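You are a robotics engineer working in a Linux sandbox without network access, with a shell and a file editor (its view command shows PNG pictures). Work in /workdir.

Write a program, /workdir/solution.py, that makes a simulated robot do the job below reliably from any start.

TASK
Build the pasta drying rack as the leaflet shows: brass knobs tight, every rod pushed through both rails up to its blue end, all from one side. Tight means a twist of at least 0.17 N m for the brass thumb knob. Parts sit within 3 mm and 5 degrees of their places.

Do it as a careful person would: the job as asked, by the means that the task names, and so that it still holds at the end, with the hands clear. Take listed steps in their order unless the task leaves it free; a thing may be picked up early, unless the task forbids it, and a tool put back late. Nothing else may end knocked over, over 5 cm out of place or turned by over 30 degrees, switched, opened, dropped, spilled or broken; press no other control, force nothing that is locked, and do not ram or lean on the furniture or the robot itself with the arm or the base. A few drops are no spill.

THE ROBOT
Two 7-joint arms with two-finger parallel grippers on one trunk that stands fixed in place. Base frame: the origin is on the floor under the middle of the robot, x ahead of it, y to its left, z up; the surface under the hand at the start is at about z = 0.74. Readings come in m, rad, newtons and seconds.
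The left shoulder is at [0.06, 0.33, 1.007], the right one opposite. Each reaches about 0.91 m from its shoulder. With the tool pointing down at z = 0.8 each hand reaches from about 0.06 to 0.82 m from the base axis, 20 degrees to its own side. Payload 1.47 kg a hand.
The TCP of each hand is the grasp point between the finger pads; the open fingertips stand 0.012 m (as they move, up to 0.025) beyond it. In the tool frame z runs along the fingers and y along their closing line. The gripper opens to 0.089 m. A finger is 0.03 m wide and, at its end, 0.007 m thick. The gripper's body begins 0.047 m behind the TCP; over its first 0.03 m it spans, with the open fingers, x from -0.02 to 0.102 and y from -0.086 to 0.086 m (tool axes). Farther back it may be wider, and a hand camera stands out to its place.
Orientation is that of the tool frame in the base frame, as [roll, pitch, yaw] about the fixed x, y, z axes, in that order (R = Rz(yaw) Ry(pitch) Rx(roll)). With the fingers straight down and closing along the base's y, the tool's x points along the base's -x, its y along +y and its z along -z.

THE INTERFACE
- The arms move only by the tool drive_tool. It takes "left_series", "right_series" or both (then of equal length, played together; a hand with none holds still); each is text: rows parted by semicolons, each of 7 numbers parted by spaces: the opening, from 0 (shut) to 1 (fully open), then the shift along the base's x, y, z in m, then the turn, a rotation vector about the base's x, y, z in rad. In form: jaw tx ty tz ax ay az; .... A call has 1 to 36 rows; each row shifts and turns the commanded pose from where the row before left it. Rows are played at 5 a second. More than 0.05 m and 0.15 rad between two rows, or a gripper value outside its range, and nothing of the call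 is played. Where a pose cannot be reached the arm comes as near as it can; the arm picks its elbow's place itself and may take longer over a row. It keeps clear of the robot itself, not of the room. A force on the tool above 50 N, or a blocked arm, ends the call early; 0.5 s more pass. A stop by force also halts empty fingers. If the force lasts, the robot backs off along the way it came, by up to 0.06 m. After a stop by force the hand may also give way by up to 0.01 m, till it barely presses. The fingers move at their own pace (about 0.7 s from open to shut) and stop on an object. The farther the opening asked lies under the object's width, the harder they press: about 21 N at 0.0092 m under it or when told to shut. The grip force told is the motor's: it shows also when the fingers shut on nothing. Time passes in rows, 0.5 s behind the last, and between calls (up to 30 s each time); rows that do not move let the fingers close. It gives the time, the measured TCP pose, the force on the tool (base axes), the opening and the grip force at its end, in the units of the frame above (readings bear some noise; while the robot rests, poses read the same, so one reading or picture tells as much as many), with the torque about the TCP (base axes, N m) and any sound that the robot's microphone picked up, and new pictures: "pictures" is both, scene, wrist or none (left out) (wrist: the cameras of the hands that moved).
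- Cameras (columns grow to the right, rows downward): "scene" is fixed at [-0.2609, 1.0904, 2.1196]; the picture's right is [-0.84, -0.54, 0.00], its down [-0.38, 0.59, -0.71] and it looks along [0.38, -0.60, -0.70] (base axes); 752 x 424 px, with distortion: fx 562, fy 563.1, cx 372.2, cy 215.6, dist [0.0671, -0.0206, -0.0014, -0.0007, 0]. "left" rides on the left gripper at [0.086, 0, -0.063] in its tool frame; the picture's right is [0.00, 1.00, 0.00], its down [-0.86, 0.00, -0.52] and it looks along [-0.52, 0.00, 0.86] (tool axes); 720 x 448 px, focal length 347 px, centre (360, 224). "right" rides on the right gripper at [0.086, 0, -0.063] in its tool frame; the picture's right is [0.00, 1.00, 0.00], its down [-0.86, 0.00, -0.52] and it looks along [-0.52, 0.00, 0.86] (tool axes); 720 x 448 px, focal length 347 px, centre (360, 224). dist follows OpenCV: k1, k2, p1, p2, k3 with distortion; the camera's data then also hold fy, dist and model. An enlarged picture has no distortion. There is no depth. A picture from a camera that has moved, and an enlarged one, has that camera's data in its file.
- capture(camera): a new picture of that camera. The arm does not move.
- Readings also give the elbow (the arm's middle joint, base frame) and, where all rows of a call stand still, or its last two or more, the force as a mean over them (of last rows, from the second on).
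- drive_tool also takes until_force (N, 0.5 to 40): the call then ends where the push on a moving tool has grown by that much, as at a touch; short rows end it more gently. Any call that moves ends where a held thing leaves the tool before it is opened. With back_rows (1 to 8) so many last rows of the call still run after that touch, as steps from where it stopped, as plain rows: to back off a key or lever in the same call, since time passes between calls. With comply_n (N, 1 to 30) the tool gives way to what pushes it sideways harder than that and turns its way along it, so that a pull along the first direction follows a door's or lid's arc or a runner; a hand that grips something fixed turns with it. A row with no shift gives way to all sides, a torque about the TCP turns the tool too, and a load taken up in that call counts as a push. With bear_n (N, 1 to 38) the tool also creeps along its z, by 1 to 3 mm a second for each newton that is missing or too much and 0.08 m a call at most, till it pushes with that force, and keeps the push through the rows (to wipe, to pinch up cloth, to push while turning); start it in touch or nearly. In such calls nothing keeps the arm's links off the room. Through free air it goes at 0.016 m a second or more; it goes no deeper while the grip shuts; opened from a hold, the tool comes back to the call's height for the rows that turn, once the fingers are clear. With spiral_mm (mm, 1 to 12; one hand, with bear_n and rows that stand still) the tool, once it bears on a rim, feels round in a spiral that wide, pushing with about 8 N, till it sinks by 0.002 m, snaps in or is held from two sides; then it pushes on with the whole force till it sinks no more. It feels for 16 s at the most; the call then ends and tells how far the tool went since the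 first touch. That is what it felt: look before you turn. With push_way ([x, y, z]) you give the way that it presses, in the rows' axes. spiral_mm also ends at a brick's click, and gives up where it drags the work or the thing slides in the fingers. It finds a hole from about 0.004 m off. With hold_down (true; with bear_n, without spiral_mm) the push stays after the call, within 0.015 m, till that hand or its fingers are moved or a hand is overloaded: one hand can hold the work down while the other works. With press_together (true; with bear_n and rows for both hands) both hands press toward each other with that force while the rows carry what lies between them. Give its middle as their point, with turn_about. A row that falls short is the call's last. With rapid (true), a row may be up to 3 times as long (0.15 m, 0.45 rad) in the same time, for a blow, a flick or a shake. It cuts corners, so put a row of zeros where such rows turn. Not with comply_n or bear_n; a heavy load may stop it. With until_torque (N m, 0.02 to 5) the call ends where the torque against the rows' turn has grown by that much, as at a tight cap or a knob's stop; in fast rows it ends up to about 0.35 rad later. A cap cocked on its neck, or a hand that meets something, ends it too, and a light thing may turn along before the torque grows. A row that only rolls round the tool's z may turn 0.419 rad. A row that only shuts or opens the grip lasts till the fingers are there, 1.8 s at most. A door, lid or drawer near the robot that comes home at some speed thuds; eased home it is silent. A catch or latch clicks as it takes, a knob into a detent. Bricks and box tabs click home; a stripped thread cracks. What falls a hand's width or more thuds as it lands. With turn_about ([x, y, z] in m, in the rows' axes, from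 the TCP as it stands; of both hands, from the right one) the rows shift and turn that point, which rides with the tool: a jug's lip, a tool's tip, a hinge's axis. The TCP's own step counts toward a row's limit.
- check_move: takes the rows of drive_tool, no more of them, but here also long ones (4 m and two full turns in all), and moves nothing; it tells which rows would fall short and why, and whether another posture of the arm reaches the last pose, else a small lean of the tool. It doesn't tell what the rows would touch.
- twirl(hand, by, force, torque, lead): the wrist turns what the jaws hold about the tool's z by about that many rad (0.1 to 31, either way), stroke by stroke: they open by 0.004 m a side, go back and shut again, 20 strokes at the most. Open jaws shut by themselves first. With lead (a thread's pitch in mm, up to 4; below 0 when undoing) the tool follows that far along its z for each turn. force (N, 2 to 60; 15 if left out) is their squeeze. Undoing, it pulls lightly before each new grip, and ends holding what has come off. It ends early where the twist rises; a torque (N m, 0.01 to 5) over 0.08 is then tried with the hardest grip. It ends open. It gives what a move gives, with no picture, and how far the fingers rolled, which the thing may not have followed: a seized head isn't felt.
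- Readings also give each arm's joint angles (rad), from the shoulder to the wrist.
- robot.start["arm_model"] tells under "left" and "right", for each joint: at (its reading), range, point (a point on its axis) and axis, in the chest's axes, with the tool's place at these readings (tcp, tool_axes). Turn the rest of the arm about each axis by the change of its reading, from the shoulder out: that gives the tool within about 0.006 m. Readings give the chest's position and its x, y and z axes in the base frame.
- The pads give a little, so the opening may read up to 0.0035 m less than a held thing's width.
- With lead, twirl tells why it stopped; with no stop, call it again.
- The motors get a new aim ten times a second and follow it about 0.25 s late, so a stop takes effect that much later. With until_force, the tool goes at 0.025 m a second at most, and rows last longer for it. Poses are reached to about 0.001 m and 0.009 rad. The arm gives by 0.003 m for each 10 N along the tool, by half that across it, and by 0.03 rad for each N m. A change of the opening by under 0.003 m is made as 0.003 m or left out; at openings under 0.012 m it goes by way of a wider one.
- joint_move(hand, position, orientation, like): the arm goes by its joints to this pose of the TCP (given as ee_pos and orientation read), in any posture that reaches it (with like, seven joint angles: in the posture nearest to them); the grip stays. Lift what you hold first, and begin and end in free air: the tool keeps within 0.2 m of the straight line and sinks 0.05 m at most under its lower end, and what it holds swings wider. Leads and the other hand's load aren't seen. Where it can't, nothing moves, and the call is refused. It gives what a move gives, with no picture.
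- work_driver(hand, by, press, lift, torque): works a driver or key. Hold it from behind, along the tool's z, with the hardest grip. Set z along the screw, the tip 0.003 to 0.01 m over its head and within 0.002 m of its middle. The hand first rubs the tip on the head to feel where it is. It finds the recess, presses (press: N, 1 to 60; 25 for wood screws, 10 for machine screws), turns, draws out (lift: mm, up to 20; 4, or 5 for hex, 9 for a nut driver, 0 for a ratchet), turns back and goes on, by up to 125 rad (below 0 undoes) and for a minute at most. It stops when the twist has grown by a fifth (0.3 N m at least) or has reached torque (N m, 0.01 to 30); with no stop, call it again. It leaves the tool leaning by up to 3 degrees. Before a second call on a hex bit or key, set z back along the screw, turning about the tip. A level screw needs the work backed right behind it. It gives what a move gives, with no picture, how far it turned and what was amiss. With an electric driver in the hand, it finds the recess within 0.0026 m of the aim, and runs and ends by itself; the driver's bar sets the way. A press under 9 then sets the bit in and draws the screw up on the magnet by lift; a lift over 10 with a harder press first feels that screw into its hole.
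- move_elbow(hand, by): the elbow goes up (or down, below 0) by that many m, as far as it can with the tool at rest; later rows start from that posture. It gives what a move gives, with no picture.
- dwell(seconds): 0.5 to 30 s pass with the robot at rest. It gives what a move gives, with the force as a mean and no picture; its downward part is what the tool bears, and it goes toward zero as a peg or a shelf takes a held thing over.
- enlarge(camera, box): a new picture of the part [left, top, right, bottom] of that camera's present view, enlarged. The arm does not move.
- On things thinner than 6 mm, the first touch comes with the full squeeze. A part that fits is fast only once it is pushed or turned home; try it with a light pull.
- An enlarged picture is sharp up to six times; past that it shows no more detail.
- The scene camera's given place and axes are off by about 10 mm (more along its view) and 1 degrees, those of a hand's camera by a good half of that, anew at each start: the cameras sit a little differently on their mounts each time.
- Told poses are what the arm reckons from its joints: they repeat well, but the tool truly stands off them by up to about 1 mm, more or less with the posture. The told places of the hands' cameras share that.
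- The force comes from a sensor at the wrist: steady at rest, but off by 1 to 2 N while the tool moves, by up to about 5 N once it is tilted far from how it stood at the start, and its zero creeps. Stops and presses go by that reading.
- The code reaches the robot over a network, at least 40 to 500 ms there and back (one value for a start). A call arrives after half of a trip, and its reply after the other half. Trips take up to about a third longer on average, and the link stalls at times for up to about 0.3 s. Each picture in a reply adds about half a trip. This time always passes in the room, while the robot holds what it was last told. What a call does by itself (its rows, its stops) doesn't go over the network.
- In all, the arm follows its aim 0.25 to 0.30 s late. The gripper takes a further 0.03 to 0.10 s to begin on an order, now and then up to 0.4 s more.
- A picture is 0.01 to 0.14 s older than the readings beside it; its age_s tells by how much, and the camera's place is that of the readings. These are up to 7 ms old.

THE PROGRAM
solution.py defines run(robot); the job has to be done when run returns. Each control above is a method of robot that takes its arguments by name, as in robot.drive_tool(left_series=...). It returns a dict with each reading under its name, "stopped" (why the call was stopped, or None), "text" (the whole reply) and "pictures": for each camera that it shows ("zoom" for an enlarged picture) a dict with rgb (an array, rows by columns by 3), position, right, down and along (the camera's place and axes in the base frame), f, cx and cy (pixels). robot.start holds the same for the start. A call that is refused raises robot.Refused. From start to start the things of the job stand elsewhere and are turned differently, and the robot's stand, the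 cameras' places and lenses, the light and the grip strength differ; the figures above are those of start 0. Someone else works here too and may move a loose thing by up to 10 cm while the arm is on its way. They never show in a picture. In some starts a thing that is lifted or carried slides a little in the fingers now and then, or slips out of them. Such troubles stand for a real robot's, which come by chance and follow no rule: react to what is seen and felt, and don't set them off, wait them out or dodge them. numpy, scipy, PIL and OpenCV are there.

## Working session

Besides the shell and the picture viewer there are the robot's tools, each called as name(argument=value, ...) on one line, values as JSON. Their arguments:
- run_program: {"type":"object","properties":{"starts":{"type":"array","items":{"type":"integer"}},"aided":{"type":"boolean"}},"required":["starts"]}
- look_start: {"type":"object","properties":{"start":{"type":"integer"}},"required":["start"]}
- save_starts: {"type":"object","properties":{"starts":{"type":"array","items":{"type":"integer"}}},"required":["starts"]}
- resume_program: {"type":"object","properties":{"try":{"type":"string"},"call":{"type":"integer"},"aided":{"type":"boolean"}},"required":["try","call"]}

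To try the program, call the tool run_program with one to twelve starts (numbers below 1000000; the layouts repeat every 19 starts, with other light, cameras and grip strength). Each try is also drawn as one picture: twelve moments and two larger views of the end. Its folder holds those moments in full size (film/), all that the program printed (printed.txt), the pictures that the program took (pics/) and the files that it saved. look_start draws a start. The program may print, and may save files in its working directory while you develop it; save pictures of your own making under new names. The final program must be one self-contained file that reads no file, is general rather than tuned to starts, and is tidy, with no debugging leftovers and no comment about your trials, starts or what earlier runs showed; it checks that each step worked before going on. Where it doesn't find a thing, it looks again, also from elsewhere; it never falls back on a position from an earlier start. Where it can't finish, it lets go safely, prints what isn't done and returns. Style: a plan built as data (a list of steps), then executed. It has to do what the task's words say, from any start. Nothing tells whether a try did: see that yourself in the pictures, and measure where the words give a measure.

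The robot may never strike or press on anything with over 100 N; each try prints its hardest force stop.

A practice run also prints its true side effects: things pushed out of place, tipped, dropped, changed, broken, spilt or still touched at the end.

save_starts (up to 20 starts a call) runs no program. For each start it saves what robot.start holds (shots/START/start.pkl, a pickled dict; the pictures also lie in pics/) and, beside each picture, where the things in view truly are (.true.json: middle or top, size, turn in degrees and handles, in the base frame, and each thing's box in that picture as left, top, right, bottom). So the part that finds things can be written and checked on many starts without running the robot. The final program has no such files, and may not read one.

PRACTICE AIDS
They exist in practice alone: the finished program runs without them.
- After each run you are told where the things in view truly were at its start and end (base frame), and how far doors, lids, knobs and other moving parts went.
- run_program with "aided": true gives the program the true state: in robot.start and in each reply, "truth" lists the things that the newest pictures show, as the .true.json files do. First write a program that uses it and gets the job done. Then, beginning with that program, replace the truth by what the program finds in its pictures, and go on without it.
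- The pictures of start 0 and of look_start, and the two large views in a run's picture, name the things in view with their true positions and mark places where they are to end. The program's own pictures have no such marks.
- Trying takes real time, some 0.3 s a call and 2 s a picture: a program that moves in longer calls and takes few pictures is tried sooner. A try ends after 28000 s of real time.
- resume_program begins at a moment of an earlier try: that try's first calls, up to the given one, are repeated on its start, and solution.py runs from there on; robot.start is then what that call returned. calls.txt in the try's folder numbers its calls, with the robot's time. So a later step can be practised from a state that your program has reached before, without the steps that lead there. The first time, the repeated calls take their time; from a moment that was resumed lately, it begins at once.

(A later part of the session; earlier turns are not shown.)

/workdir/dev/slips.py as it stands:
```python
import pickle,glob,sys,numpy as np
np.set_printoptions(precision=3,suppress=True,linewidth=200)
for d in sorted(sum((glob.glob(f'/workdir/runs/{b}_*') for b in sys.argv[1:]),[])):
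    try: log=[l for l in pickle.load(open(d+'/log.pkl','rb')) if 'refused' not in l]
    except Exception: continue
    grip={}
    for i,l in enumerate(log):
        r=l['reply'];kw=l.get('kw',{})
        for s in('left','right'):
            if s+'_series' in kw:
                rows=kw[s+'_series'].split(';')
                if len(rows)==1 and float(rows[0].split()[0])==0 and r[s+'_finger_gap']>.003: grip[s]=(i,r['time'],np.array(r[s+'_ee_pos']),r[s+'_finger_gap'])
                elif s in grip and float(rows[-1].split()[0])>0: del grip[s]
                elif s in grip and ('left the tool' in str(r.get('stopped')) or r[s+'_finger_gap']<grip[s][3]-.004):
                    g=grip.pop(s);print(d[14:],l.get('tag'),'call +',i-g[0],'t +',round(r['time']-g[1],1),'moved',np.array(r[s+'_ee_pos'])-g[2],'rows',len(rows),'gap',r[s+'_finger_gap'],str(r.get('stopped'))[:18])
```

run_program(starts=[88,89,90,91,92,93,94,80,83,87,82,78], aided=true)

```text
start 88: the program ran to its end; ended at 1236 s after 417 calls; force stops 0; side effects: none; picture: runs/020_start88/film.png
truly, at the start (base frame, m): pasta rack base middle [0.568, 0.008, 0.754], turned -103.0 degrees; rack leg middle [0.508, 0.395, 0.836], turned -90.0 degrees; rack leg middle [0.568, 0.395, 0.836], turned -90.0 degrees; rack leg middle [0.628, 0.395, 0.836], turned -90.0 degrees; rack leg middle [0.688, 0.395, 0.836], turned -90.0 degrees; rack rail middle [0.599, 0.206, 0.753], turned -91.0 degrees; rack rail middle [0.521, 0.286, 0.753], turned -92.0 degrees; drying rod middle [0.444, -0.287, 0.759], turned 180.0 degrees; drying rod middle [0.486, -0.287, 0.759], turned 180.0 degrees; drying rod middle [0.526, -0.287, 0.759], turned 0.0 degrees; drying rod middle [0.57, -0.287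, 0.759], turned 180.0 degrees; drying rod middle [0.61, -0.287, 0.759], turned 0.0 degrees; drying rod middle [0.654, -0.287, 0.759], turned 180.0 degrees; drying rod middle [0.696, -0.287, 0.759], turned 180.0 degrees; brass thumb knob middle [0.7, 0.296, 0.747], turned -167.0 degrees; brass thumb knob middle [0.586, 0.347, 0.747], turned -169.0 degrees
truly, at the end (base frame, m): pasta rack base middle [0.534, 0.013, 0.754], turned -102.0 degrees; rack leg middle [0.641, -0.097, 0.84], turned -104.0 degrees; rack leg middle [0.677, 0.069, 0.84], turned -102.0 degrees; rack leg middle [0.391, -0.043, 0.84], turned -105.0 degrees; rack leg middle [0.427, 0.123, 0.84], turned -105.0 degrees; rack rail middle [0.551, 0.095, 0.906], turned -102.0 degrees; rack rail middle [0.516, -0.071, 0.906], turned -102.0 degrees; drying rod middle [0.628, -0.005, 0.905], turned 168.0 degrees; drying rod middle [0.597, 0.002, 0.905], turned 168.0 degrees; drying rod middle [0.566, 0.009, 0.905], turned -12.0 degrees; drying rod middle [0.534, 0.016, 0.905], turned 168.0 degrees; drying rod middle [0.503, 0.022, 0.905], turned -12.0 degrees; drying rod middle [0.472, 0.029, 0.905], turned 168.0 degrees; drying rod middle [0.441, 0.036, 0.905], turned -12.0 degrees; brass thumb knob middle [0.677, 0.069, 0.926], turned 151.0 degrees; brass thumb knob middle [0.427, 0.123, 0.926], turned 76.0 degrees

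start 89: the program ran to its end; ended at 1092 s after 433 calls; force stops 0; side effects: none; picture: runs/020_start89/film.png
truly, at the start (base frame, m): pasta rack base middle [0.611, 0.009, 0.754], turned -95.0 degrees; rack leg middle [0.508, 0.395, 0.836], turned -90.0 degrees; rack leg middle [0.568, 0.395, 0.836], turned -90.0 degrees; rack leg middle [0.628, 0.395, 0.836], turned -90.0 degrees; rack leg middle [0.688, 0.395, 0.836], turned -90.0 degrees; rack rail middle [0.745, 0.18, 0.753], turned -92.0 degrees; rack rail middle [0.651, 0.269, 0.753], turned 70.0 degrees; drying rod middle [0.444, -0.287, 0.759], turned 180.0 degrees; drying rod middle [0.486, -0.287, 0.759], turned 180.0 degrees; drying rod middle [0.526, -0.287, 0.759], turned 0.0 degrees; drying rod middle [0.57, -0.287, 0.759], turned 180.0 degrees; drying rod middle [0.61, -0.287, 0.759], turned 0.0 degrees; drying rod middle [0.654, -0.287, 0.759], turned 180.0 degrees; drying rod middle [0.696, -0.287, 0.759], turned 180.0 degrees; brass thumb knob middle [0.451, 0.25, 0.747], turned 101.0 degrees; brass thumb knob middle [0.462, 0.192, 0.747], turned 149.0 degrees
truly, at the end (base frame, m): pasta rack base middle [0.544, 0.01, 0.754], turned -95.0 degrees; rack leg middle [0.665, -0.084, 0.84], turned -97.0 degrees; rack leg middle [0.679, 0.084, 0.84], turned -97.0 degrees; rack leg middle [0.41, -0.063, 0.84], turned -97.0 degrees; rack leg middle [0.424, 0.105, 0.84], turned -97.0 degrees; rack rail middle [0.552, 0.094, 0.906], turned -95.0 degrees; rack rail middle [0.537, -0.073, 0.906], turned 85.0 degrees; drying rod middle [0.64, 0.007, 0.906], turned 175.0 degrees; drying rod middle [0.608, 0.01, 0.906], turned 176.0 degrees; drying rod middle [0.577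, 0.011, 0.906], turned -5.0 degrees; drying rod middle [0.545, 0.014, 0.906], turned 176.0 degrees; drying rod middle [0.513, 0.017, 0.906], turned -5.0 degrees; drying rod middle [0.481, 0.02, 0.906], turned 176.0 degrees; drying rod middle [0.449, 0.023, 0.906], turned -5.0 degrees; brass thumb knob middle [0.41, -0.062, 0.926], turned 132.0 degrees; brass thumb knob middle [0.665, -0.083, 0.926], turned -133.0 degrees

start 90: the program ran to its end; ended at 1600 s after 513 calls; force stops 0; side effects: none; picture: runs/020_start90/film.png
truly, at the start (base frame, m): pasta rack base middle [0.631, 0.036, 0.754], turned -89.0 degrees; rack leg middle [0.558, 0.445, 0.836], turned -90.0 degrees; rack leg middle [0.618, 0.445, 0.836], turned -90.0 degrees; rack leg middle [0.678, 0.445, 0.836], turned -90.0 degrees; rack leg middle [0.738, 0.445, 0.836], turned -90.0 degrees; rack rail middle [0.559, 0.246, 0.753], turned -93.0 degrees; rack rail middle [0.652, 0.311, 0.753], turned -91.0 degrees; drying rod middle [0.494, -0.237, 0.759], turned 180.0 degrees; drying rod middle [0.536, -0.237, 0.759], turned 180.0 degrees; drying rod middle [0.576, -0.237, 0.759], turned 0.0 degrees; drying rod middle [0.62, -0.237, 0.759], turned 180.0 degrees; drying rod middle [0.66, -0.237, 0.759], turned 0.0 degrees; drying rod middle [0.704, -0.237, 0.759], turned 180.0 degrees; drying rod middle [0.746, -0.237, 0.759], turned 180.0 degrees; brass thumb knob middle [0.603, 0.376, 0.747], turned -45.0 degrees; brass thumb knob middle [0.668, 0.358, 0.747], turned -73.0 degrees
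truly, at the end (base frame, m): pasta rack base middle [0.538, 0.034, 0.754], turned -88.0 degrees; rack leg middle [0.669, -0.046, 0.84], turned -90.0 degrees; rack leg middle [0.663, 0.123, 0.84], turned -90.0 degrees; rack leg middle [0.413, -0.055, 0.84], turned 180.0 degrees; rack leg middle [0.407, 0.114, 0.84], turned -91.0 degrees; rack rail middle [0.542, -0.05, 0.906], turned -88.0 degrees; rack rail middle [0.536, 0.118, 0.906], turned -88.0 degrees; drying rod middle [0.634, 0.042, 0.905], turned -178.0 degrees; drying rod middle [0.603, 0.04, 0.905], turned -178.0 degrees; drying rod middle [0.57, 0.039, 0.906], turned 2.0 degrees; drying rod middle [0.62, -0.237, 0.759], turned 180.0 degrees; drying rod middle [0.66, -0.237, 0.759], turned 0.0 degrees; drying rod middle [0.704, -0.237, 0.759], turned 180.0 degrees; drying rod middle [0.746, -0.237, 0.759], turned 180.0 degrees; brass thumb knob middle [0.669, -0.045, 0.926], turned -77.0 degrees; brass thumb knob middle [0.413, -0.054, 0.926], turned -95.0 degrees

start 91: the program ran to its end; ended at 1234 s after 469 calls; force stops 0; side effects: none; picture: runs/020_start91/film.png
truly, at the start (base frame, m): pasta rack base middle [0.611, 0.089, 0.754], turned -101.0 degrees; rack leg middle [0.508, 0.495, 0.836], turned -90.0 degrees; rack leg middle [0.568, 0.495, 0.836], turned -90.0 degrees; rack leg middle [0.628, 0.495, 0.836], turned -90.0 degrees; rack leg middle [0.688, 0.495, 0.836], turned -90.0 degrees; rack rail middle [0.579, 0.285, 0.753], turned -95.0 degrees; rack rail middle [0.582, 0.368, 0.753], turned -99.0 degrees; drying rod middle [0.444, -0.187, 0.759], turned 180.0 degrees; drying rod middle [0.486, -0.187, 0.759], turned 180.0 degrees; drying rod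 middle [0.526, -0.187, 0.759], turned 0.0 degrees; drying rod middle [0.57, -0.187, 0.759], turned 180.0 degrees; drying rod middle [0.61, -0.187, 0.759], turned 0.0 degrees; drying rod middle [0.654, -0.187, 0.759], turned 180.0 degrees; drying rod middle [0.696, -0.187, 0.759], turned 180.0 degrees; brass thumb knob middle [0.393, 0.355, 0.747], turned 34.0 degrees; brass thumb knob middle [0.826, 0.457, 0.747], turned 70.0 degrees
truly, at the end (base frame, m): pasta rack base middle [0.532, 0.096, 0.754], turned -99.0 degrees; rack leg middle [0.645, -0.008, 0.84], turned -99.0 degrees; rack leg middle [0.672, 0.16, 0.84], turned -101.0 degrees; rack leg middle [0.393, 0.032, 0.84], turned -101.0 degrees; rack leg middle [0.419, 0.2, 0.84], turned -101.0 degrees; rack rail middle [0.519, 0.012, 0.906], turned -99.0 degrees; rack rail middle [0.546, 0.18, 0.906], turned -99.0 degrees; drying rod middle [0.627, 0.084, 0.905], turned 171.0 degrees; drying rod middle [0.596, 0.089, 0.905], turned 171.0 degrees; drying rod middle [0.564, 0.094, 0.905], turned -9.0 degrees; drying rod middle [0.533, 0.099, 0.905], turned 171.0 degrees; drying rod middle [0.501, 0.104, 0.905], turned -9.0 degrees; drying rod middle [0.469, 0.109, 0.905], turned 171.0 degrees; drying rod middle [0.438, 0.114, 0.905], turned -9.0 degrees; brass thumb knob middle [0.645, -0.008, 0.926], turned -41.0 degrees; brass thumb knob middle [0.419, 0.2, 0.926], turned 20.0 degrees

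start 92: the program ran to its end; ended at 1300 s after 464 calls; force stops 0; side effects: none; picture: runs/020_start92/film.png
truly, at the start (base frame, m): pasta rack base middle [0.435, -0.025, 0.754], turned -93.0 degrees; rack leg middle [0.408, 0.345, 0.836], turned -90.0 degrees; rack leg middle [0.468, 0.345, 0.836], turned -90.0 degrees; rack leg middle [0.528, 0.345, 0.836], turned -90.0 degrees; rack leg middle [0.588, 0.345, 0.836], turned -90.0 degrees; rack rail middle [0.499, 0.14, 0.753], turned -86.0 degrees; rack rail middle [0.477, 0.215, 0.753], turned -90.0 degrees; drying rod middle [0.344, -0.337, 0.759], turned 180.0 degrees; drying rod middle [0.386, -0.337, 0.759], turned 180.0 degrees; drying rod middle [0.426, -0.337, 0.759], turned 0.0 degrees; drying rod middle [0.47, -0.337, 0.759], turned 180.0 degrees; drying rod middle [0.51, -0.337, 0.759], turned 0.0 degrees; drying rod middle [0.554, -0.337, 0.759], turned 180.0 degrees; drying rod middle [0.596, -0.337, 0.759], turned 180.0 degrees; brass thumb knob middle [0.541, 0.431, 0.747], turned 166.0 degrees; brass thumb knob middle [0.329, 0.299, 0.747], turned 56.0 degrees
truly, at the end (base frame, m): pasta rack base middle [0.435, -0.025, 0.754], turned -93.0 degrees; rack leg middle [0.559, -0.115, 0.84], turned -95.0 degrees; rack leg middle [0.567, 0.054, 0.84], turned -95.0 degrees; rack leg middle [0.303, -0.102, 0.84], turned 175.0 degrees; rack leg middle [0.312, 0.067, 0.84], turned -95.0 degrees; rack rail middle [0.44, 0.06, 0.906], turned -93.0 degrees; rack rail middle [0.431, -0.109, 0.906], turned -93.0 degrees; drying rod middle [0.531, -0.025, 0.906], turned 177.0 degrees; drying rod middle [0.499, -0.024, 0.906], turned 178.0 degrees; drying rod middle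 [0.468, -0.022, 0.906], turned -3.0 degrees; drying rod middle [0.436, -0.02, 0.906], turned 178.0 degrees; drying rod middle [0.403, -0.019, 0.906], turned -3.0 degrees; drying rod middle [0.372, -0.017, 0.906], turned 177.0 degrees; drying rod middle [0.34, -0.016, 0.906], turned -3.0 degrees; brass thumb knob middle [0.558, -0.114, 0.926], turned 113.0 degrees; brass thumb knob middle [0.312, 0.067, 0.926], turned 35.0 degrees

start 93: the program ran to its end; ended at 1295 s after 495 calls; force stops 0; side effects: none; picture: runs/020_start93/film.png
truly, at the start (base frame, m): pasta rack base middle [0.538, 0.011, 0.754], turned -88.0 degrees; rack leg middle [0.458, 0.445, 0.836], turned -90.0 degrees; rack leg middle [0.518, 0.445, 0.836], turned -90.0 degrees; rack leg middle [0.578, 0.445, 0.836], turned -90.0 degrees; rack leg middle [0.638, 0.445, 0.836], turned -90.0 degrees; rack rail middle [0.559, 0.23, 0.753], turned -89.0 degrees; rack rail middle [0.582, 0.286, 0.753], turned -88.0 degrees; drying rod middle [0.394, -0.237, 0.759], turned 180.0 degrees; drying rod middle [0.436, -0.237, 0.759], turned 180.0 degrees; drying rod middle [0.476, -0.237, 0.759], turned 0.0 degrees; drying rod middle [0.52, -0.237, 0.759], turned 180.0 degrees; drying rod middle [0.56, -0.237, 0.759], turned 0.0 degrees; drying rod middle [0.604, -0.237, 0.759], turned 180.0 degrees; drying rod middle [0.646, -0.237, 0.759], turned 180.0 degrees; brass thumb knob middle [0.375, 0.28, 0.747], turned -50.0 degrees; brass thumb knob middle [0.648, 0.5, 0.747], turned -27.0 degrees
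truly, at the end (base frame, m): pasta rack base middle [0.538, 0.011, 0.754], turned -88.0 degrees; rack leg middle [0.669, -0.069, 0.84], turned -88.0 degrees; rack leg middle [0.662, 0.101, 0.84], turned -90.0 degrees; rack leg middle [0.414, -0.08, 0.84], turned -180.0 degrees; rack leg middle [0.407, 0.09, 0.84], turned -90.0 degrees; rack rail middle [0.541, -0.075, 0.906], turned -88.0 degrees; rack rail middle [0.534, 0.095, 0.906], turned -88.0 degrees; drying rod middle [0.634, 0.017, 0.905], turned -178.0 degrees; drying rod middle [0.602, 0.016, 0.905], turned 2.0 degrees; drying rod middle [0.57, 0.015, 0.905], turned 2.0 degrees; drying rod middle [0.538, 0.014, 0.905], turned -178.0 degrees; drying rod middle [0.506, 0.012, 0.905], turned 2.0 degrees; drying rod middle [0.474, 0.011, 0.905], turned 2.0 degrees; drying rod middle [0.442, 0.01, 0.905], turned 2.0 degrees; brass thumb knob middle [0.414, -0.08, 0.926], turned -67.0 degrees; brass thumb knob middle [0.407, 0.09, 0.926], turned -104.0 degrees

start 94: the program ran to its end; ended at 1601 s after 588 calls; force stops 0; side effects: none; picture: runs/020_start94/film.png
truly, at the start (base frame, m): pasta rack base middle [0.486, -0.044, 0.754], turned -82.0 degrees; rack leg middle [0.458, 0.345, 0.836], turned -90.0 degrees; rack leg middle [0.518, 0.345, 0.836], turned -90.0 degrees; rack leg middle [0.578, 0.345, 0.836], turned -90.0 degrees; rack leg middle [0.638, 0.345, 0.836], turned -90.0 degrees; rack rail middle [0.487, 0.135, 0.753], turned -87.0 degrees; rack rail middle [0.478, 0.195, 0.753], turned -87.0 degrees; drying rod middle [0.394, -0.337, 0.759], turned 180.0 degrees; drying rod middle [0.436, -0.337, 0.759], turned 180.0 degrees; drying rod middle [0.476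, -0.337, 0.759], turned 0.0 degrees; drying rod middle [0.52, -0.337, 0.759], turned 180.0 degrees; drying rod middle [0.56, -0.337, 0.759], turned 0.0 degrees; drying rod middle [0.604, -0.337, 0.759], turned 180.0 degrees; drying rod middle [0.646, -0.337, 0.759], turned 180.0 degrees; brass thumb knob middle [0.558, 0.455, 0.747], turned 58.0 degrees; brass thumb knob middle [0.67, 0.138, 0.747], turned -17.0 degrees
truly, at the end (base frame, m): pasta rack base middle [0.486, -0.044, 0.754], turned -82.0 degrees; rack leg middle [0.624, -0.111, 0.84], turned -174.0 degrees; rack leg middle [0.601, 0.058, 0.84], turned -85.0 degrees; rack leg middle [0.37, -0.145, 0.84], turned -175.0 degrees; rack leg middle [0.347, 0.023, 0.84], turned -175.0 degrees; rack rail middle [0.474, 0.04, 0.906], turned -82.0 degrees; rack rail middle [0.497, -0.128, 0.906], turned -82.0 degrees; drying rod middle [0.581, -0.028, 0.905], turned -172.0 degrees; drying rod middle [0.549, -0.032, 0.905], turned -172.0 degrees; drying rod middle [0.517, -0.037, 0.905], turned 8.0 degrees; drying rod middle [0.485, -0.041, 0.905], turned -172.0 degrees; drying rod middle [0.454, -0.045, 0.905], turned 8.0 degrees; drying rod middle [0.422, -0.049, 0.905], turned 8.0 degrees; drying rod middle [0.39, -0.054, 0.905], turned 8.0 degrees; brass thumb knob middle [0.601, 0.058, 0.926], turned 30.0 degrees; brass thumb knob middle [0.37, -0.145, 0.926], turned -29.0 degrees

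start 80: the program ran to its end; ended at 1601 s after 625 calls; force stops 0; side effects: none; picture: runs/020_start80/film.png
truly, at the start (base frame, m): pasta rack base middle [0.599, 0.02, 0.754], turned -95.0 degrees; rack leg middle [0.508, 0.395, 0.836], turned -90.0 degrees; rack leg middle [0.568, 0.395, 0.836], turned -90.0 degrees; rack leg middle [0.628, 0.395, 0.836], turned -90.0 degrees; rack leg middle [0.688, 0.395, 0.836], turned -90.0 degrees; rack rail middle [0.563, 0.187, 0.753], turned -90.0 degrees; rack rail middle [0.649, 0.273, 0.753], turned -89.0 degrees; drying rod middle [0.444, -0.287, 0.759], turned 180.0 degrees; drying rod middle [0.486, -0.287, 0.759], turned 180.0 degrees; drying rod middle [0.526, -0.287, 0.759], turned 0.0 degrees; drying rod middle [0.57, -0.287, 0.759], turned 180.0 degrees; drying rod middle [0.61, -0.287, 0.759], turned 0.0 degrees; drying rod middle [0.654, -0.287, 0.759], turned 180.0 degrees; drying rod middle [0.696, -0.287, 0.759], turned 180.0 degrees; brass thumb knob middle [0.542, 0.34, 0.747], turned -50.0 degrees; brass thumb knob middle [0.534, 0.502, 0.747], turned -139.0 degrees
truly, at the end (base frame, m): pasta rack base middle [0.556, 0.021, 0.754], turned -94.0 degrees; rack leg middle [0.677, -0.073, 0.84], turned -96.0 degrees; rack leg middle [0.69, 0.097, 0.84], turned -96.0 degrees; rack leg middle [0.422, -0.054, 0.84], turned -97.0 degrees; rack leg middle [0.434, 0.115, 0.84], turned -97.0 degrees; rack rail middle [0.549, -0.064, 0.906], turned -94.0 degrees; rack rail middle [0.562, 0.105, 0.906], turned -94.0 degrees; drying rod middle [0.651, 0.017, 0.905], turned 176.0 degrees; drying rod middle [0.619, 0.019, 0.905], turned 176.0 degrees; drying rod middle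 [0.587, 0.022, 0.905], turned -4.0 degrees; drying rod middle [0.556, 0.024, 0.905], turned 176.0 degrees; drying rod middle [0.524, 0.026, 0.905], turned -4.0 degrees; drying rod middle [0.492, 0.029, 0.905], turned 176.0 degrees; drying rod middle [0.46, 0.031, 0.905], turned -4.0 degrees; brass thumb knob middle [0.422, -0.054, 0.926], turned -148.0 degrees; brass thumb knob middle [0.69, 0.097, 0.926], turned 168.0 degrees

start 83: the program ran to its end; ended at 1411 s after 542 calls; force stops 0; side effects: none; picture: runs/020_start83/film.png
truly, at the start (base frame, m): pasta rack base middle [0.534, 0.036, 0.754], turned -95.0 degrees; rack leg middle [0.508, 0.395, 0.836], turned -90.0 degrees; rack leg middle [0.568, 0.395, 0.836], turned -90.0 degrees; rack leg middle [0.628, 0.395, 0.836], turned -90.0 degrees; rack leg middle [0.688, 0.395, 0.836], turned -90.0 degrees; rack rail middle [0.568, 0.195, 0.753], turned -87.0 degrees; rack rail middle [0.576, 0.236, 0.753], turned -91.0 degrees; drying rod middle [0.444, -0.287, 0.759], turned 180.0 degrees; drying rod middle [0.486, -0.287, 0.759], turned 180.0 degrees; drying rod middle [0.526, -0.287, 0.759], turned 0.0 degrees; drying rod middle [0.57, -0.287, 0.759], turned 180.0 degrees; drying rod middle [0.61, -0.287, 0.759], turned 0.0 degrees; drying rod middle [0.654, -0.287, 0.759], turned 180.0 degrees; drying rod middle [0.696, -0.287, 0.759], turned 180.0 degrees; brass thumb knob middle [0.448, 0.388, 0.747], turned 110.0 degrees; brass thumb knob middle [0.565, 0.445, 0.747], turned -101.0 degrees
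truly, at the end (base frame, m): pasta rack base middle [0.534, 0.036, 0.754], turned -95.0 degrees; rack leg middle [0.653, -0.06, 0.84], turned -97.0 degrees; rack leg middle [0.669, 0.108, 0.84], turned -98.0 degrees; rack leg middle [0.398, -0.036, 0.84], turned -98.0 degrees; rack leg middle [0.414, 0.132, 0.84], turned -98.0 degrees; rack rail middle [0.526, -0.047, 0.906], turned -96.0 degrees; rack rail middle [0.542, 0.12, 0.906], turned -95.0 degrees; drying rod middle [0.63, 0.031, 0.906], turned 175.0 degrees; drying rod middle [0.598, 0.035, 0.906], turned 175.0 degrees; drying rod middle [0.567, 0.038, 0.906], turned -6.0 degrees; drying rod middle [0.535, 0.041, 0.906], turned -6.0 degrees; drying rod middle [0.503, 0.044, 0.906], turned -6.0 degrees; drying rod middle [0.471, 0.047, 0.906], turned -6.0 degrees; drying rod middle [0.439, 0.05, 0.906], turned -6.0 degrees; brass thumb knob middle [0.669, 0.108, 0.926], turned 78.0 degrees; brass thumb knob middle [0.398, -0.034, 0.926], turned 140.0 degrees

start 87: the program ran to its end; ended at 1513 s after 483 calls; force stops 0; side effects: none; picture: runs/020_start87/film.png
truly, at the start (base frame, m): pasta rack base middle [0.604, -0.03, 0.754], turned -97.0 degrees; rack leg middle [0.558, 0.395, 0.836], turned -90.0 degrees; rack leg middle [0.618, 0.395, 0.836], turned -90.0 degrees; rack leg middle [0.678, 0.395, 0.836], turned -90.0 degrees; rack leg middle [0.738, 0.395, 0.836], turned -90.0 degrees; rack rail middle [0.563, 0.146, 0.753], turned -91.0 degrees; rack rail middle [0.599, 0.228, 0.753], turned -77.0 degrees; drying rod middle [0.494, -0.287, 0.759], turned 180.0 degrees; drying rod middle [0.536, -0.287, 0.759], turned 180.0 degrees; drying rod middle [0.576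, -0.287, 0.759], turned 0.0 degrees; drying rod middle [0.62, -0.287, 0.759], turned 180.0 degrees; drying rod middle [0.66, -0.287, 0.759], turned 0.0 degrees; drying rod middle [0.704, -0.287, 0.759], turned 180.0 degrees; drying rod middle [0.746, -0.287, 0.759], turned 180.0 degrees; brass thumb knob middle [0.59, 0.343, 0.747], turned 80.0 degrees; brass thumb knob middle [0.781, 0.33, 0.747], turned 103.0 degrees
truly, at the end (base frame, m): pasta rack base middle [0.52, -0.03, 0.754], turned -97.0 degrees; rack leg middle [0.636, -0.131, 0.84], turned -98.0 degrees; rack leg middle [0.658, 0.038, 0.84], turned -99.0 degrees; rack leg middle [0.382, -0.099, 0.84], turned 170.0 degrees; rack leg middle [0.404, 0.07, 0.84], turned -97.0 degrees; rack rail middle [0.51, -0.115, 0.906], turned -97.0 degrees; rack rail middle [0.531, 0.053, 0.906], turned -97.0 degrees; drying rod middle [0.494, -0.287, 0.759], turned 180.0 degrees; drying rod middle [0.536, -0.287, 0.759], turned 180.0 degrees; drying rod middle [0.576, -0.287, 0.759], turned 0.0 degrees; drying rod middle [0.62, -0.287, 0.759], turned 180.0 degrees; drying rod middle [0.704, -0.287, 0.759], turned 180.0 degrees; drying rod middle [0.746, -0.287, 0.759], turned 180.0 degrees; brass thumb knob middle [0.658, 0.038, 0.926], turned 61.0 degrees; brass thumb knob middle [0.416, 0.125, 0.751], turned -76.0 degrees; brass thumb knob middle [0.636, -0.131, 0.926], turned 76.0 degrees

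start 82: the program ran to its end; ended at 1042 s after 418 calls; force stops 0; side effects: none; picture: runs/020_start82/film.png
truly, at the start (base frame, m): pasta rack base middle [0.496, 0.035, 0.754], turned -83.0 degrees; rack leg middle [0.458, 0.445, 0.836], turned -90.0 degrees; rack leg middle [0.518, 0.445, 0.836], turned -90.0 degrees; rack leg middle [0.578, 0.445, 0.836], turned -90.0 degrees; rack leg middle [0.638, 0.445, 0.836], turned -90.0 degrees; rack rail middle [0.55, 0.254, 0.753], turned -88.0 degrees; rack rail middle [0.523, 0.295, 0.753], turned -90.0 degrees; drying rod middle [0.394, -0.237, 0.759], turned 180.0 degrees; drying rod middle [0.436, -0.237, 0.759], turned 180.0 degrees; drying rod middle [0.476, -0.237, 0.759], turned 0.0 degrees; drying rod middle [0.52, -0.237, 0.759], turned 180.0 degrees; drying rod middle [0.56, -0.237, 0.759], turned 0.0 degrees; drying rod middle [0.604, -0.237, 0.759], turned 180.0 degrees; drying rod middle [0.646, -0.237, 0.759], turned 180.0 degrees; brass thumb knob middle [0.341, 0.321, 0.747], turned -36.0 degrees; brass thumb knob middle [0.792, 0.291, 0.747], turned 1.0 degrees
truly, at the end (base frame, m): pasta rack base middle [0.496, 0.035, 0.754], turned -83.0 degrees; rack leg middle [0.633, -0.032, 0.84], turned -85.0 degrees; rack leg middle [0.613, 0.136, 0.84], turned -85.0 degrees; rack leg middle [0.379, -0.064, 0.84], turned -175.0 degrees; rack leg middle [0.359, 0.104, 0.84], turned -85.0 degrees; rack rail middle [0.486, 0.119, 0.906], turned -83.0 degrees; rack rail middle [0.507, -0.047, 0.906], turned -83.0 degrees; drying rod middle [0.591, 0.052, 0.906], turned -173.0 degrees; drying rod middle [0.527, 0.044, 0.906], turned 6.0 degrees; drying rod middle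 [0.496, 0.04, 0.906], turned -173.0 degrees; drying rod middle [0.464, 0.037, 0.906], turned 6.0 degrees; drying rod middle [0.432, 0.033, 0.906], turned 6.0 degrees; drying rod middle [0.4, 0.029, 0.905], turned 6.0 degrees; brass thumb knob middle [0.379, -0.063, 0.926], turned -65.0 degrees; brass thumb knob middle [0.359, 0.104, 0.926], turned -20.0 degrees; brass thumb knob middle [0.613, 0.136, 0.926], turned -89.0 degrees

start 78: the program ran to its end; ended at 1442 s after 474 calls; force stops 0; side effects: none; picture: runs/020_start78/film.png
truly, at the start (base frame, m): pasta rack base middle [0.532, -0.046, 0.754], turned -83.0 degrees; rack leg middle [0.508, 0.345, 0.836], turned -90.0 degrees; rack leg middle [0.568, 0.345, 0.836], turned -90.0 degrees; rack leg middle [0.628, 0.345, 0.836], turned -90.0 degrees; rack leg middle [0.688, 0.345, 0.836], turned -90.0 degrees; rack rail middle [0.593, 0.136, 0.753], turned -81.0 degrees; rack rail middle [0.539, 0.213, 0.753], turned -95.0 degrees; drying rod middle [0.444, -0.337, 0.759], turned 180.0 degrees; drying rod middle [0.486, -0.337, 0.759], turned 180.0 degrees; drying rod middle [0.526, -0.337, 0.759], turned 0.0 degrees; drying rod middle [0.57, -0.337, 0.759], turned 180.0 degrees; drying rod middle [0.61, -0.337, 0.759], turned 0.0 degrees; drying rod middle [0.654, -0.337, 0.759], turned 180.0 degrees; drying rod middle [0.696, -0.337, 0.759], turned 180.0 degrees; brass thumb knob middle [0.431, 0.319, 0.747], turned -153.0 degrees; brass thumb knob middle [0.806, 0.309, 0.747], turned -89.0 degrees
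truly, at the end (base frame, m): pasta rack base middle [0.532, -0.046, 0.754], turned -83.0 degrees; rack leg middle [0.669, -0.115, 0.84], turned -86.0 degrees; rack leg middle [0.65, 0.054, 0.84], turned -86.0 degrees; rack leg middle [0.415, -0.145, 0.84], turned -176.0 degrees; rack leg middle [0.395, 0.024, 0.84], turned -176.0 degrees; rack rail middle [0.523, 0.038, 0.906], turned -83.0 degrees; rack rail middle [0.542, -0.13, 0.906], turned -83.0 degrees; drying rod middle [0.627, -0.031, 0.905], turned -174.0 degrees; drying rod middle [0.595, -0.034, 0.905], turned -174.0 degrees; drying rod middle [0.564, -0.038, 0.905], turned 6.0 degrees; drying rod middle [0.532, -0.042, 0.905], turned -174.0 degrees; drying rod middle [0.5, -0.045, 0.905], turned 6.0 degrees; drying rod middle [0.468, -0.049, 0.905], turned 6.0 degrees; drying rod middle [0.436, -0.053, 0.905], turned 6.0 degrees; brass thumb knob middle [0.65, 0.054, 0.926], turned -180.0 degrees; brass thumb knob middle [0.415, -0.145, 0.926], turned -131.0 degrees
```

```bash
cd /workdir; ls -d runs/019* runs/02*; for d in runs/020_*; do echo "## $d"; grep -h "PRINT\|END\|STUCK\|MISSED\|Error" $d/out.txt | cut -c1-140; done; python3 dev/slips.py 020
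```

```text
runs/020_start78
runs/020_start80
runs/020_start82
runs/020_start83
runs/020_start87
runs/020_start88
runs/020_start89
runs/020_start90
runs/020_start91
runs/020_start92
runs/020_start93
runs/020_start94
## runs/020_start78
PRINT Trouble in mount: the part slipped out of the fingers
   push rod MISSED [-32.    0.4   0.2   0.3  -0.2   0.2] touch [-1.7 -1.6 -0.2]
   push rod MISSED [-38.3   0.4   0.1  -0.1   0.2   0.2] touch [ 0.3 -1.6 -0.4]
   push rod MISSED [-42.    0.2   0.1  -0.3  -0.2   0.2] touch [ 0.3 -2.2 -0.9]
PRINT The rack is built.
END t 1442.0 calls 474
## runs/020_start80
PRINT Trouble in mount: the knob is not where it was
   push rod MISSED [-37.7  -0.    0.1   0.1   0.1  -0.2] touch [ 0.  -0.8  0.9]
   push rod MISSED [-35.5   0.3   0.9   0.4   0.1  -0.2] touch [ 0.  -0.3  0.6]
   push rod MISSED [-35.3  -0.2   0.1   0.2  -0.   -0.4] touch [ 0.6 -2.5  0.6]
   push rod MISSED [-34.3   0.    0.1  -0.1   0.1   0. ] touch [-0.2 -2.8  0.8]
PRINT Trouble in check_rods: the rods don't stay home
PRINT Trouble in check_rods: the rods don't stay home
    if s.time > TIME_LIMIT: raise SystemError('time limit')
SystemError: time limit
END t 1600.6 calls 625
## runs/020_start82
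PRINT The rack is built.
END t 1042.1 calls 418
## runs/020_start83
PRINT Trouble in mount: the part slipped out of the fingers
PRINT Trouble in mount: the knob is not where it was
PRINT Trouble in mount: the part slipped out of the fingers
   push rod MISSED [-35.9  -0.5  -0.1  -0.1  -0.1   0.1] touch [ 2.9  0.2 -1.1]
   push rod MISSED [-35.5  -0.1   0.2   0.   -0.1   0. ] touch [1.3 0.1 0.3]
PRINT The rack is built.
END t 1411.3 calls 542
## runs/020_start87
PRINT Trouble in mount: the knob is not where it was
PRINT Trouble in mount: the part slipped out of the fingers
PRINT Trouble in mount: no knob lies within reach
PRINT Trouble in mount: no knob lies within reach
PRINT Trouble in mount: no knob lies within reach
PRINT Trouble in mount: no knob lies within reach
PRINT Trouble in mount: no knob lies within reach
PRINT Not done: knob (-1, 1), tighten knob (-1, 1), rod 3, rod 2, rod 1, rod 0, rod -1, rod -2, rod -3, check the rods
END t 1513.2 calls 483
## runs/020_start88
   push rod MISSED [-31.2   0.5   0.6   0.1  -0.    0. ] touch [-0.9 -0.2 -1.7]
PRINT The rack is built.
END t 1236.3 calls 417
## runs/020_start89
   push rod MISSED [-33.7   0.3  -0.3  -0.1   0.3  -0.1] touch [ 0.1  1.5 -1. ]
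PRINT The rack is built.
END t 1092.4 calls 433
## runs/020_start90
PRINT Trouble in mount: the part slipped out of the fingers
PRINT Trouble in mount: the rail is not where it was
PRINT Trouble in mount: the part slipped out of the fingers
PRINT Trouble in mount: the part slipped out of the fingers
    if s.time > TIME_LIMIT: raise SystemError('time limit')
SystemError: time limit
END t 1600.2 calls 513
## runs/020_start91
PRINT Trouble in mount: the part slipped out of the fingers
   push rod MISSED [-37.5  -0.1   0.4  -0.1  -0.1   0. ] touch [0.4 0.3 0.1]
PRINT The rack is built.
END t 1233.7 calls 469
## runs/020_start92
PRINT Trouble in mount: the rail is not where it was
PRINT The rack is built.
END t 1300.2 calls 464
## runs/020_start93
PRINT Trouble in mount: the part slipped out of the fingers
   push rod MISSED [-33.2   0.1   0.3   0.    0.2  -0.1] touch [-0.6 -3.  -0.2]
   push rod MISSED [-30.1  -0.6   0.7  -0.2   0.1   0.1] touch [-0.5 -1.   0.2]
   push rod MISSED [-37.9  -0.4  -0.4  -0.1   0.2  -0.2] touch [-0.9 -1.7 -0.9]
   push rod MISSED [-37.1  -0.5  -0.1  -0.3   0.2  -0.3] touch [-0.4 -2.  -0.9]
PRINT The rack is built.
END t 1295.2 calls 495
## runs/020_start94
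   push rod MISSED [-38.2   0.9  -0.2   0.3   0.2   0. ] touch [-0.8 -2.  -0.1]
   push rod MISSED [-36.    0.4   0.5   0.1   0.3   0.1] touch [ 0.4 -0.3 -0.5]
   push rod MISSED [-38.5  -0.   -0.5   0.1   0.1   0.1] touch [ 1.1 -1.9 -0.2]
   push rod MISSED [-33.8   0.8   0.3   0.1   0.5  -0.3] touch [ 0.9 -0.6  0. ]
   push rod MISSED [-35.2   0.6  -0.    0.1   0.2  -0.1] touch [ 1.3 -1.4 -0.4]
   push rod MISSED [-36.8   0.4   0.    0.   -0.1  -0.3] touch [ 1.  -2.2 -0.6]
PRINT Trouble in check_rods: the rods don't stay home
PRINT Trouble in check_rods: the rods don't stay home
    if s.time > TIME_LIMIT: raise SystemError('time limit')
SystemError: time limit
END t 1601.0 calls 588
020_start78 mount leg (-1, -1) call + 1 t + 2.0 moved [0.    0.    0.045] rows 4 gap 0.0056 stopped in row 4 (
020_start83 mount rail -1 call + 1 t + 1.4 moved [ 0.001 -0.     0.046] rows 4 gap 0.0096 None
020_start83 mount knob (1, 1) call + 1 t + 1.5 moved [-0.001 -0.     0.045] rows 4 gap 0.0 stopped in row 4 (
020_start87 mount knob (-1, 1) call + 2 t + 5.4 moved [-0.319 -0.146  0.225] rows 17 gap 0.0 stopped in row 13 
020_start90 mount rail -1 call + 1 t + 1.7 moved [-0.     0.     0.045] rows 4 gap 0.0 stopped in row 4 (
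020_start90 mount rail 1 call + 1 t + 1.8 moved [ 0.    -0.001  0.045] rows 4 gap 0.0 stopped in row 4 (
020_start90 mount rail 1 call + 1 t + 2.0 moved [-0.     0.     0.045] rows 4 gap 0.0 stopped in row 4 (
020_start91 mount knob (-1, 1) call + 2 t + 4.7 moved [-0.26  -0.152  0.226] rows 18 gap 0.0 stopped in row 12 
020_start93 mount leg (-1, -1) call + 2 t + 5.0 moved [-0.166 -0.524  0.065] rows 16 gap 0.0 stopped in row 16 ls: cannot access 'runs/019*': No such file or directory
```

```bash
cd /workdir && wc -l src/*.py && ls runs | tail -15 && cat build.sh
```

```text
  100 src/a_geometry.py
  210 src/b_arm.py
   67 src/b_shapes.py
  191 src/c_parts.py
  331 src/d_eyes.py
  626 src/e_build.py
   94 src/z_dev.py
 1619 total
018_start85
018_start86
018_start87
020_start78
020_start80
020_start82
020_start83
020_start87
020_start88
020_start89
020_start90
020_start91
020_start92
020_start93
020_start94
#!/bin/bash
# ./build.sh [final]
cd /workdir/src
cat a_geometry.py b_arm.py b_shapes.py c_parts.py d_eyes.py e_build.py > ../solution.py
[ "$1" = final ] || cat z_dev.py >> ../solution.py
wc -l ../solution.py
```

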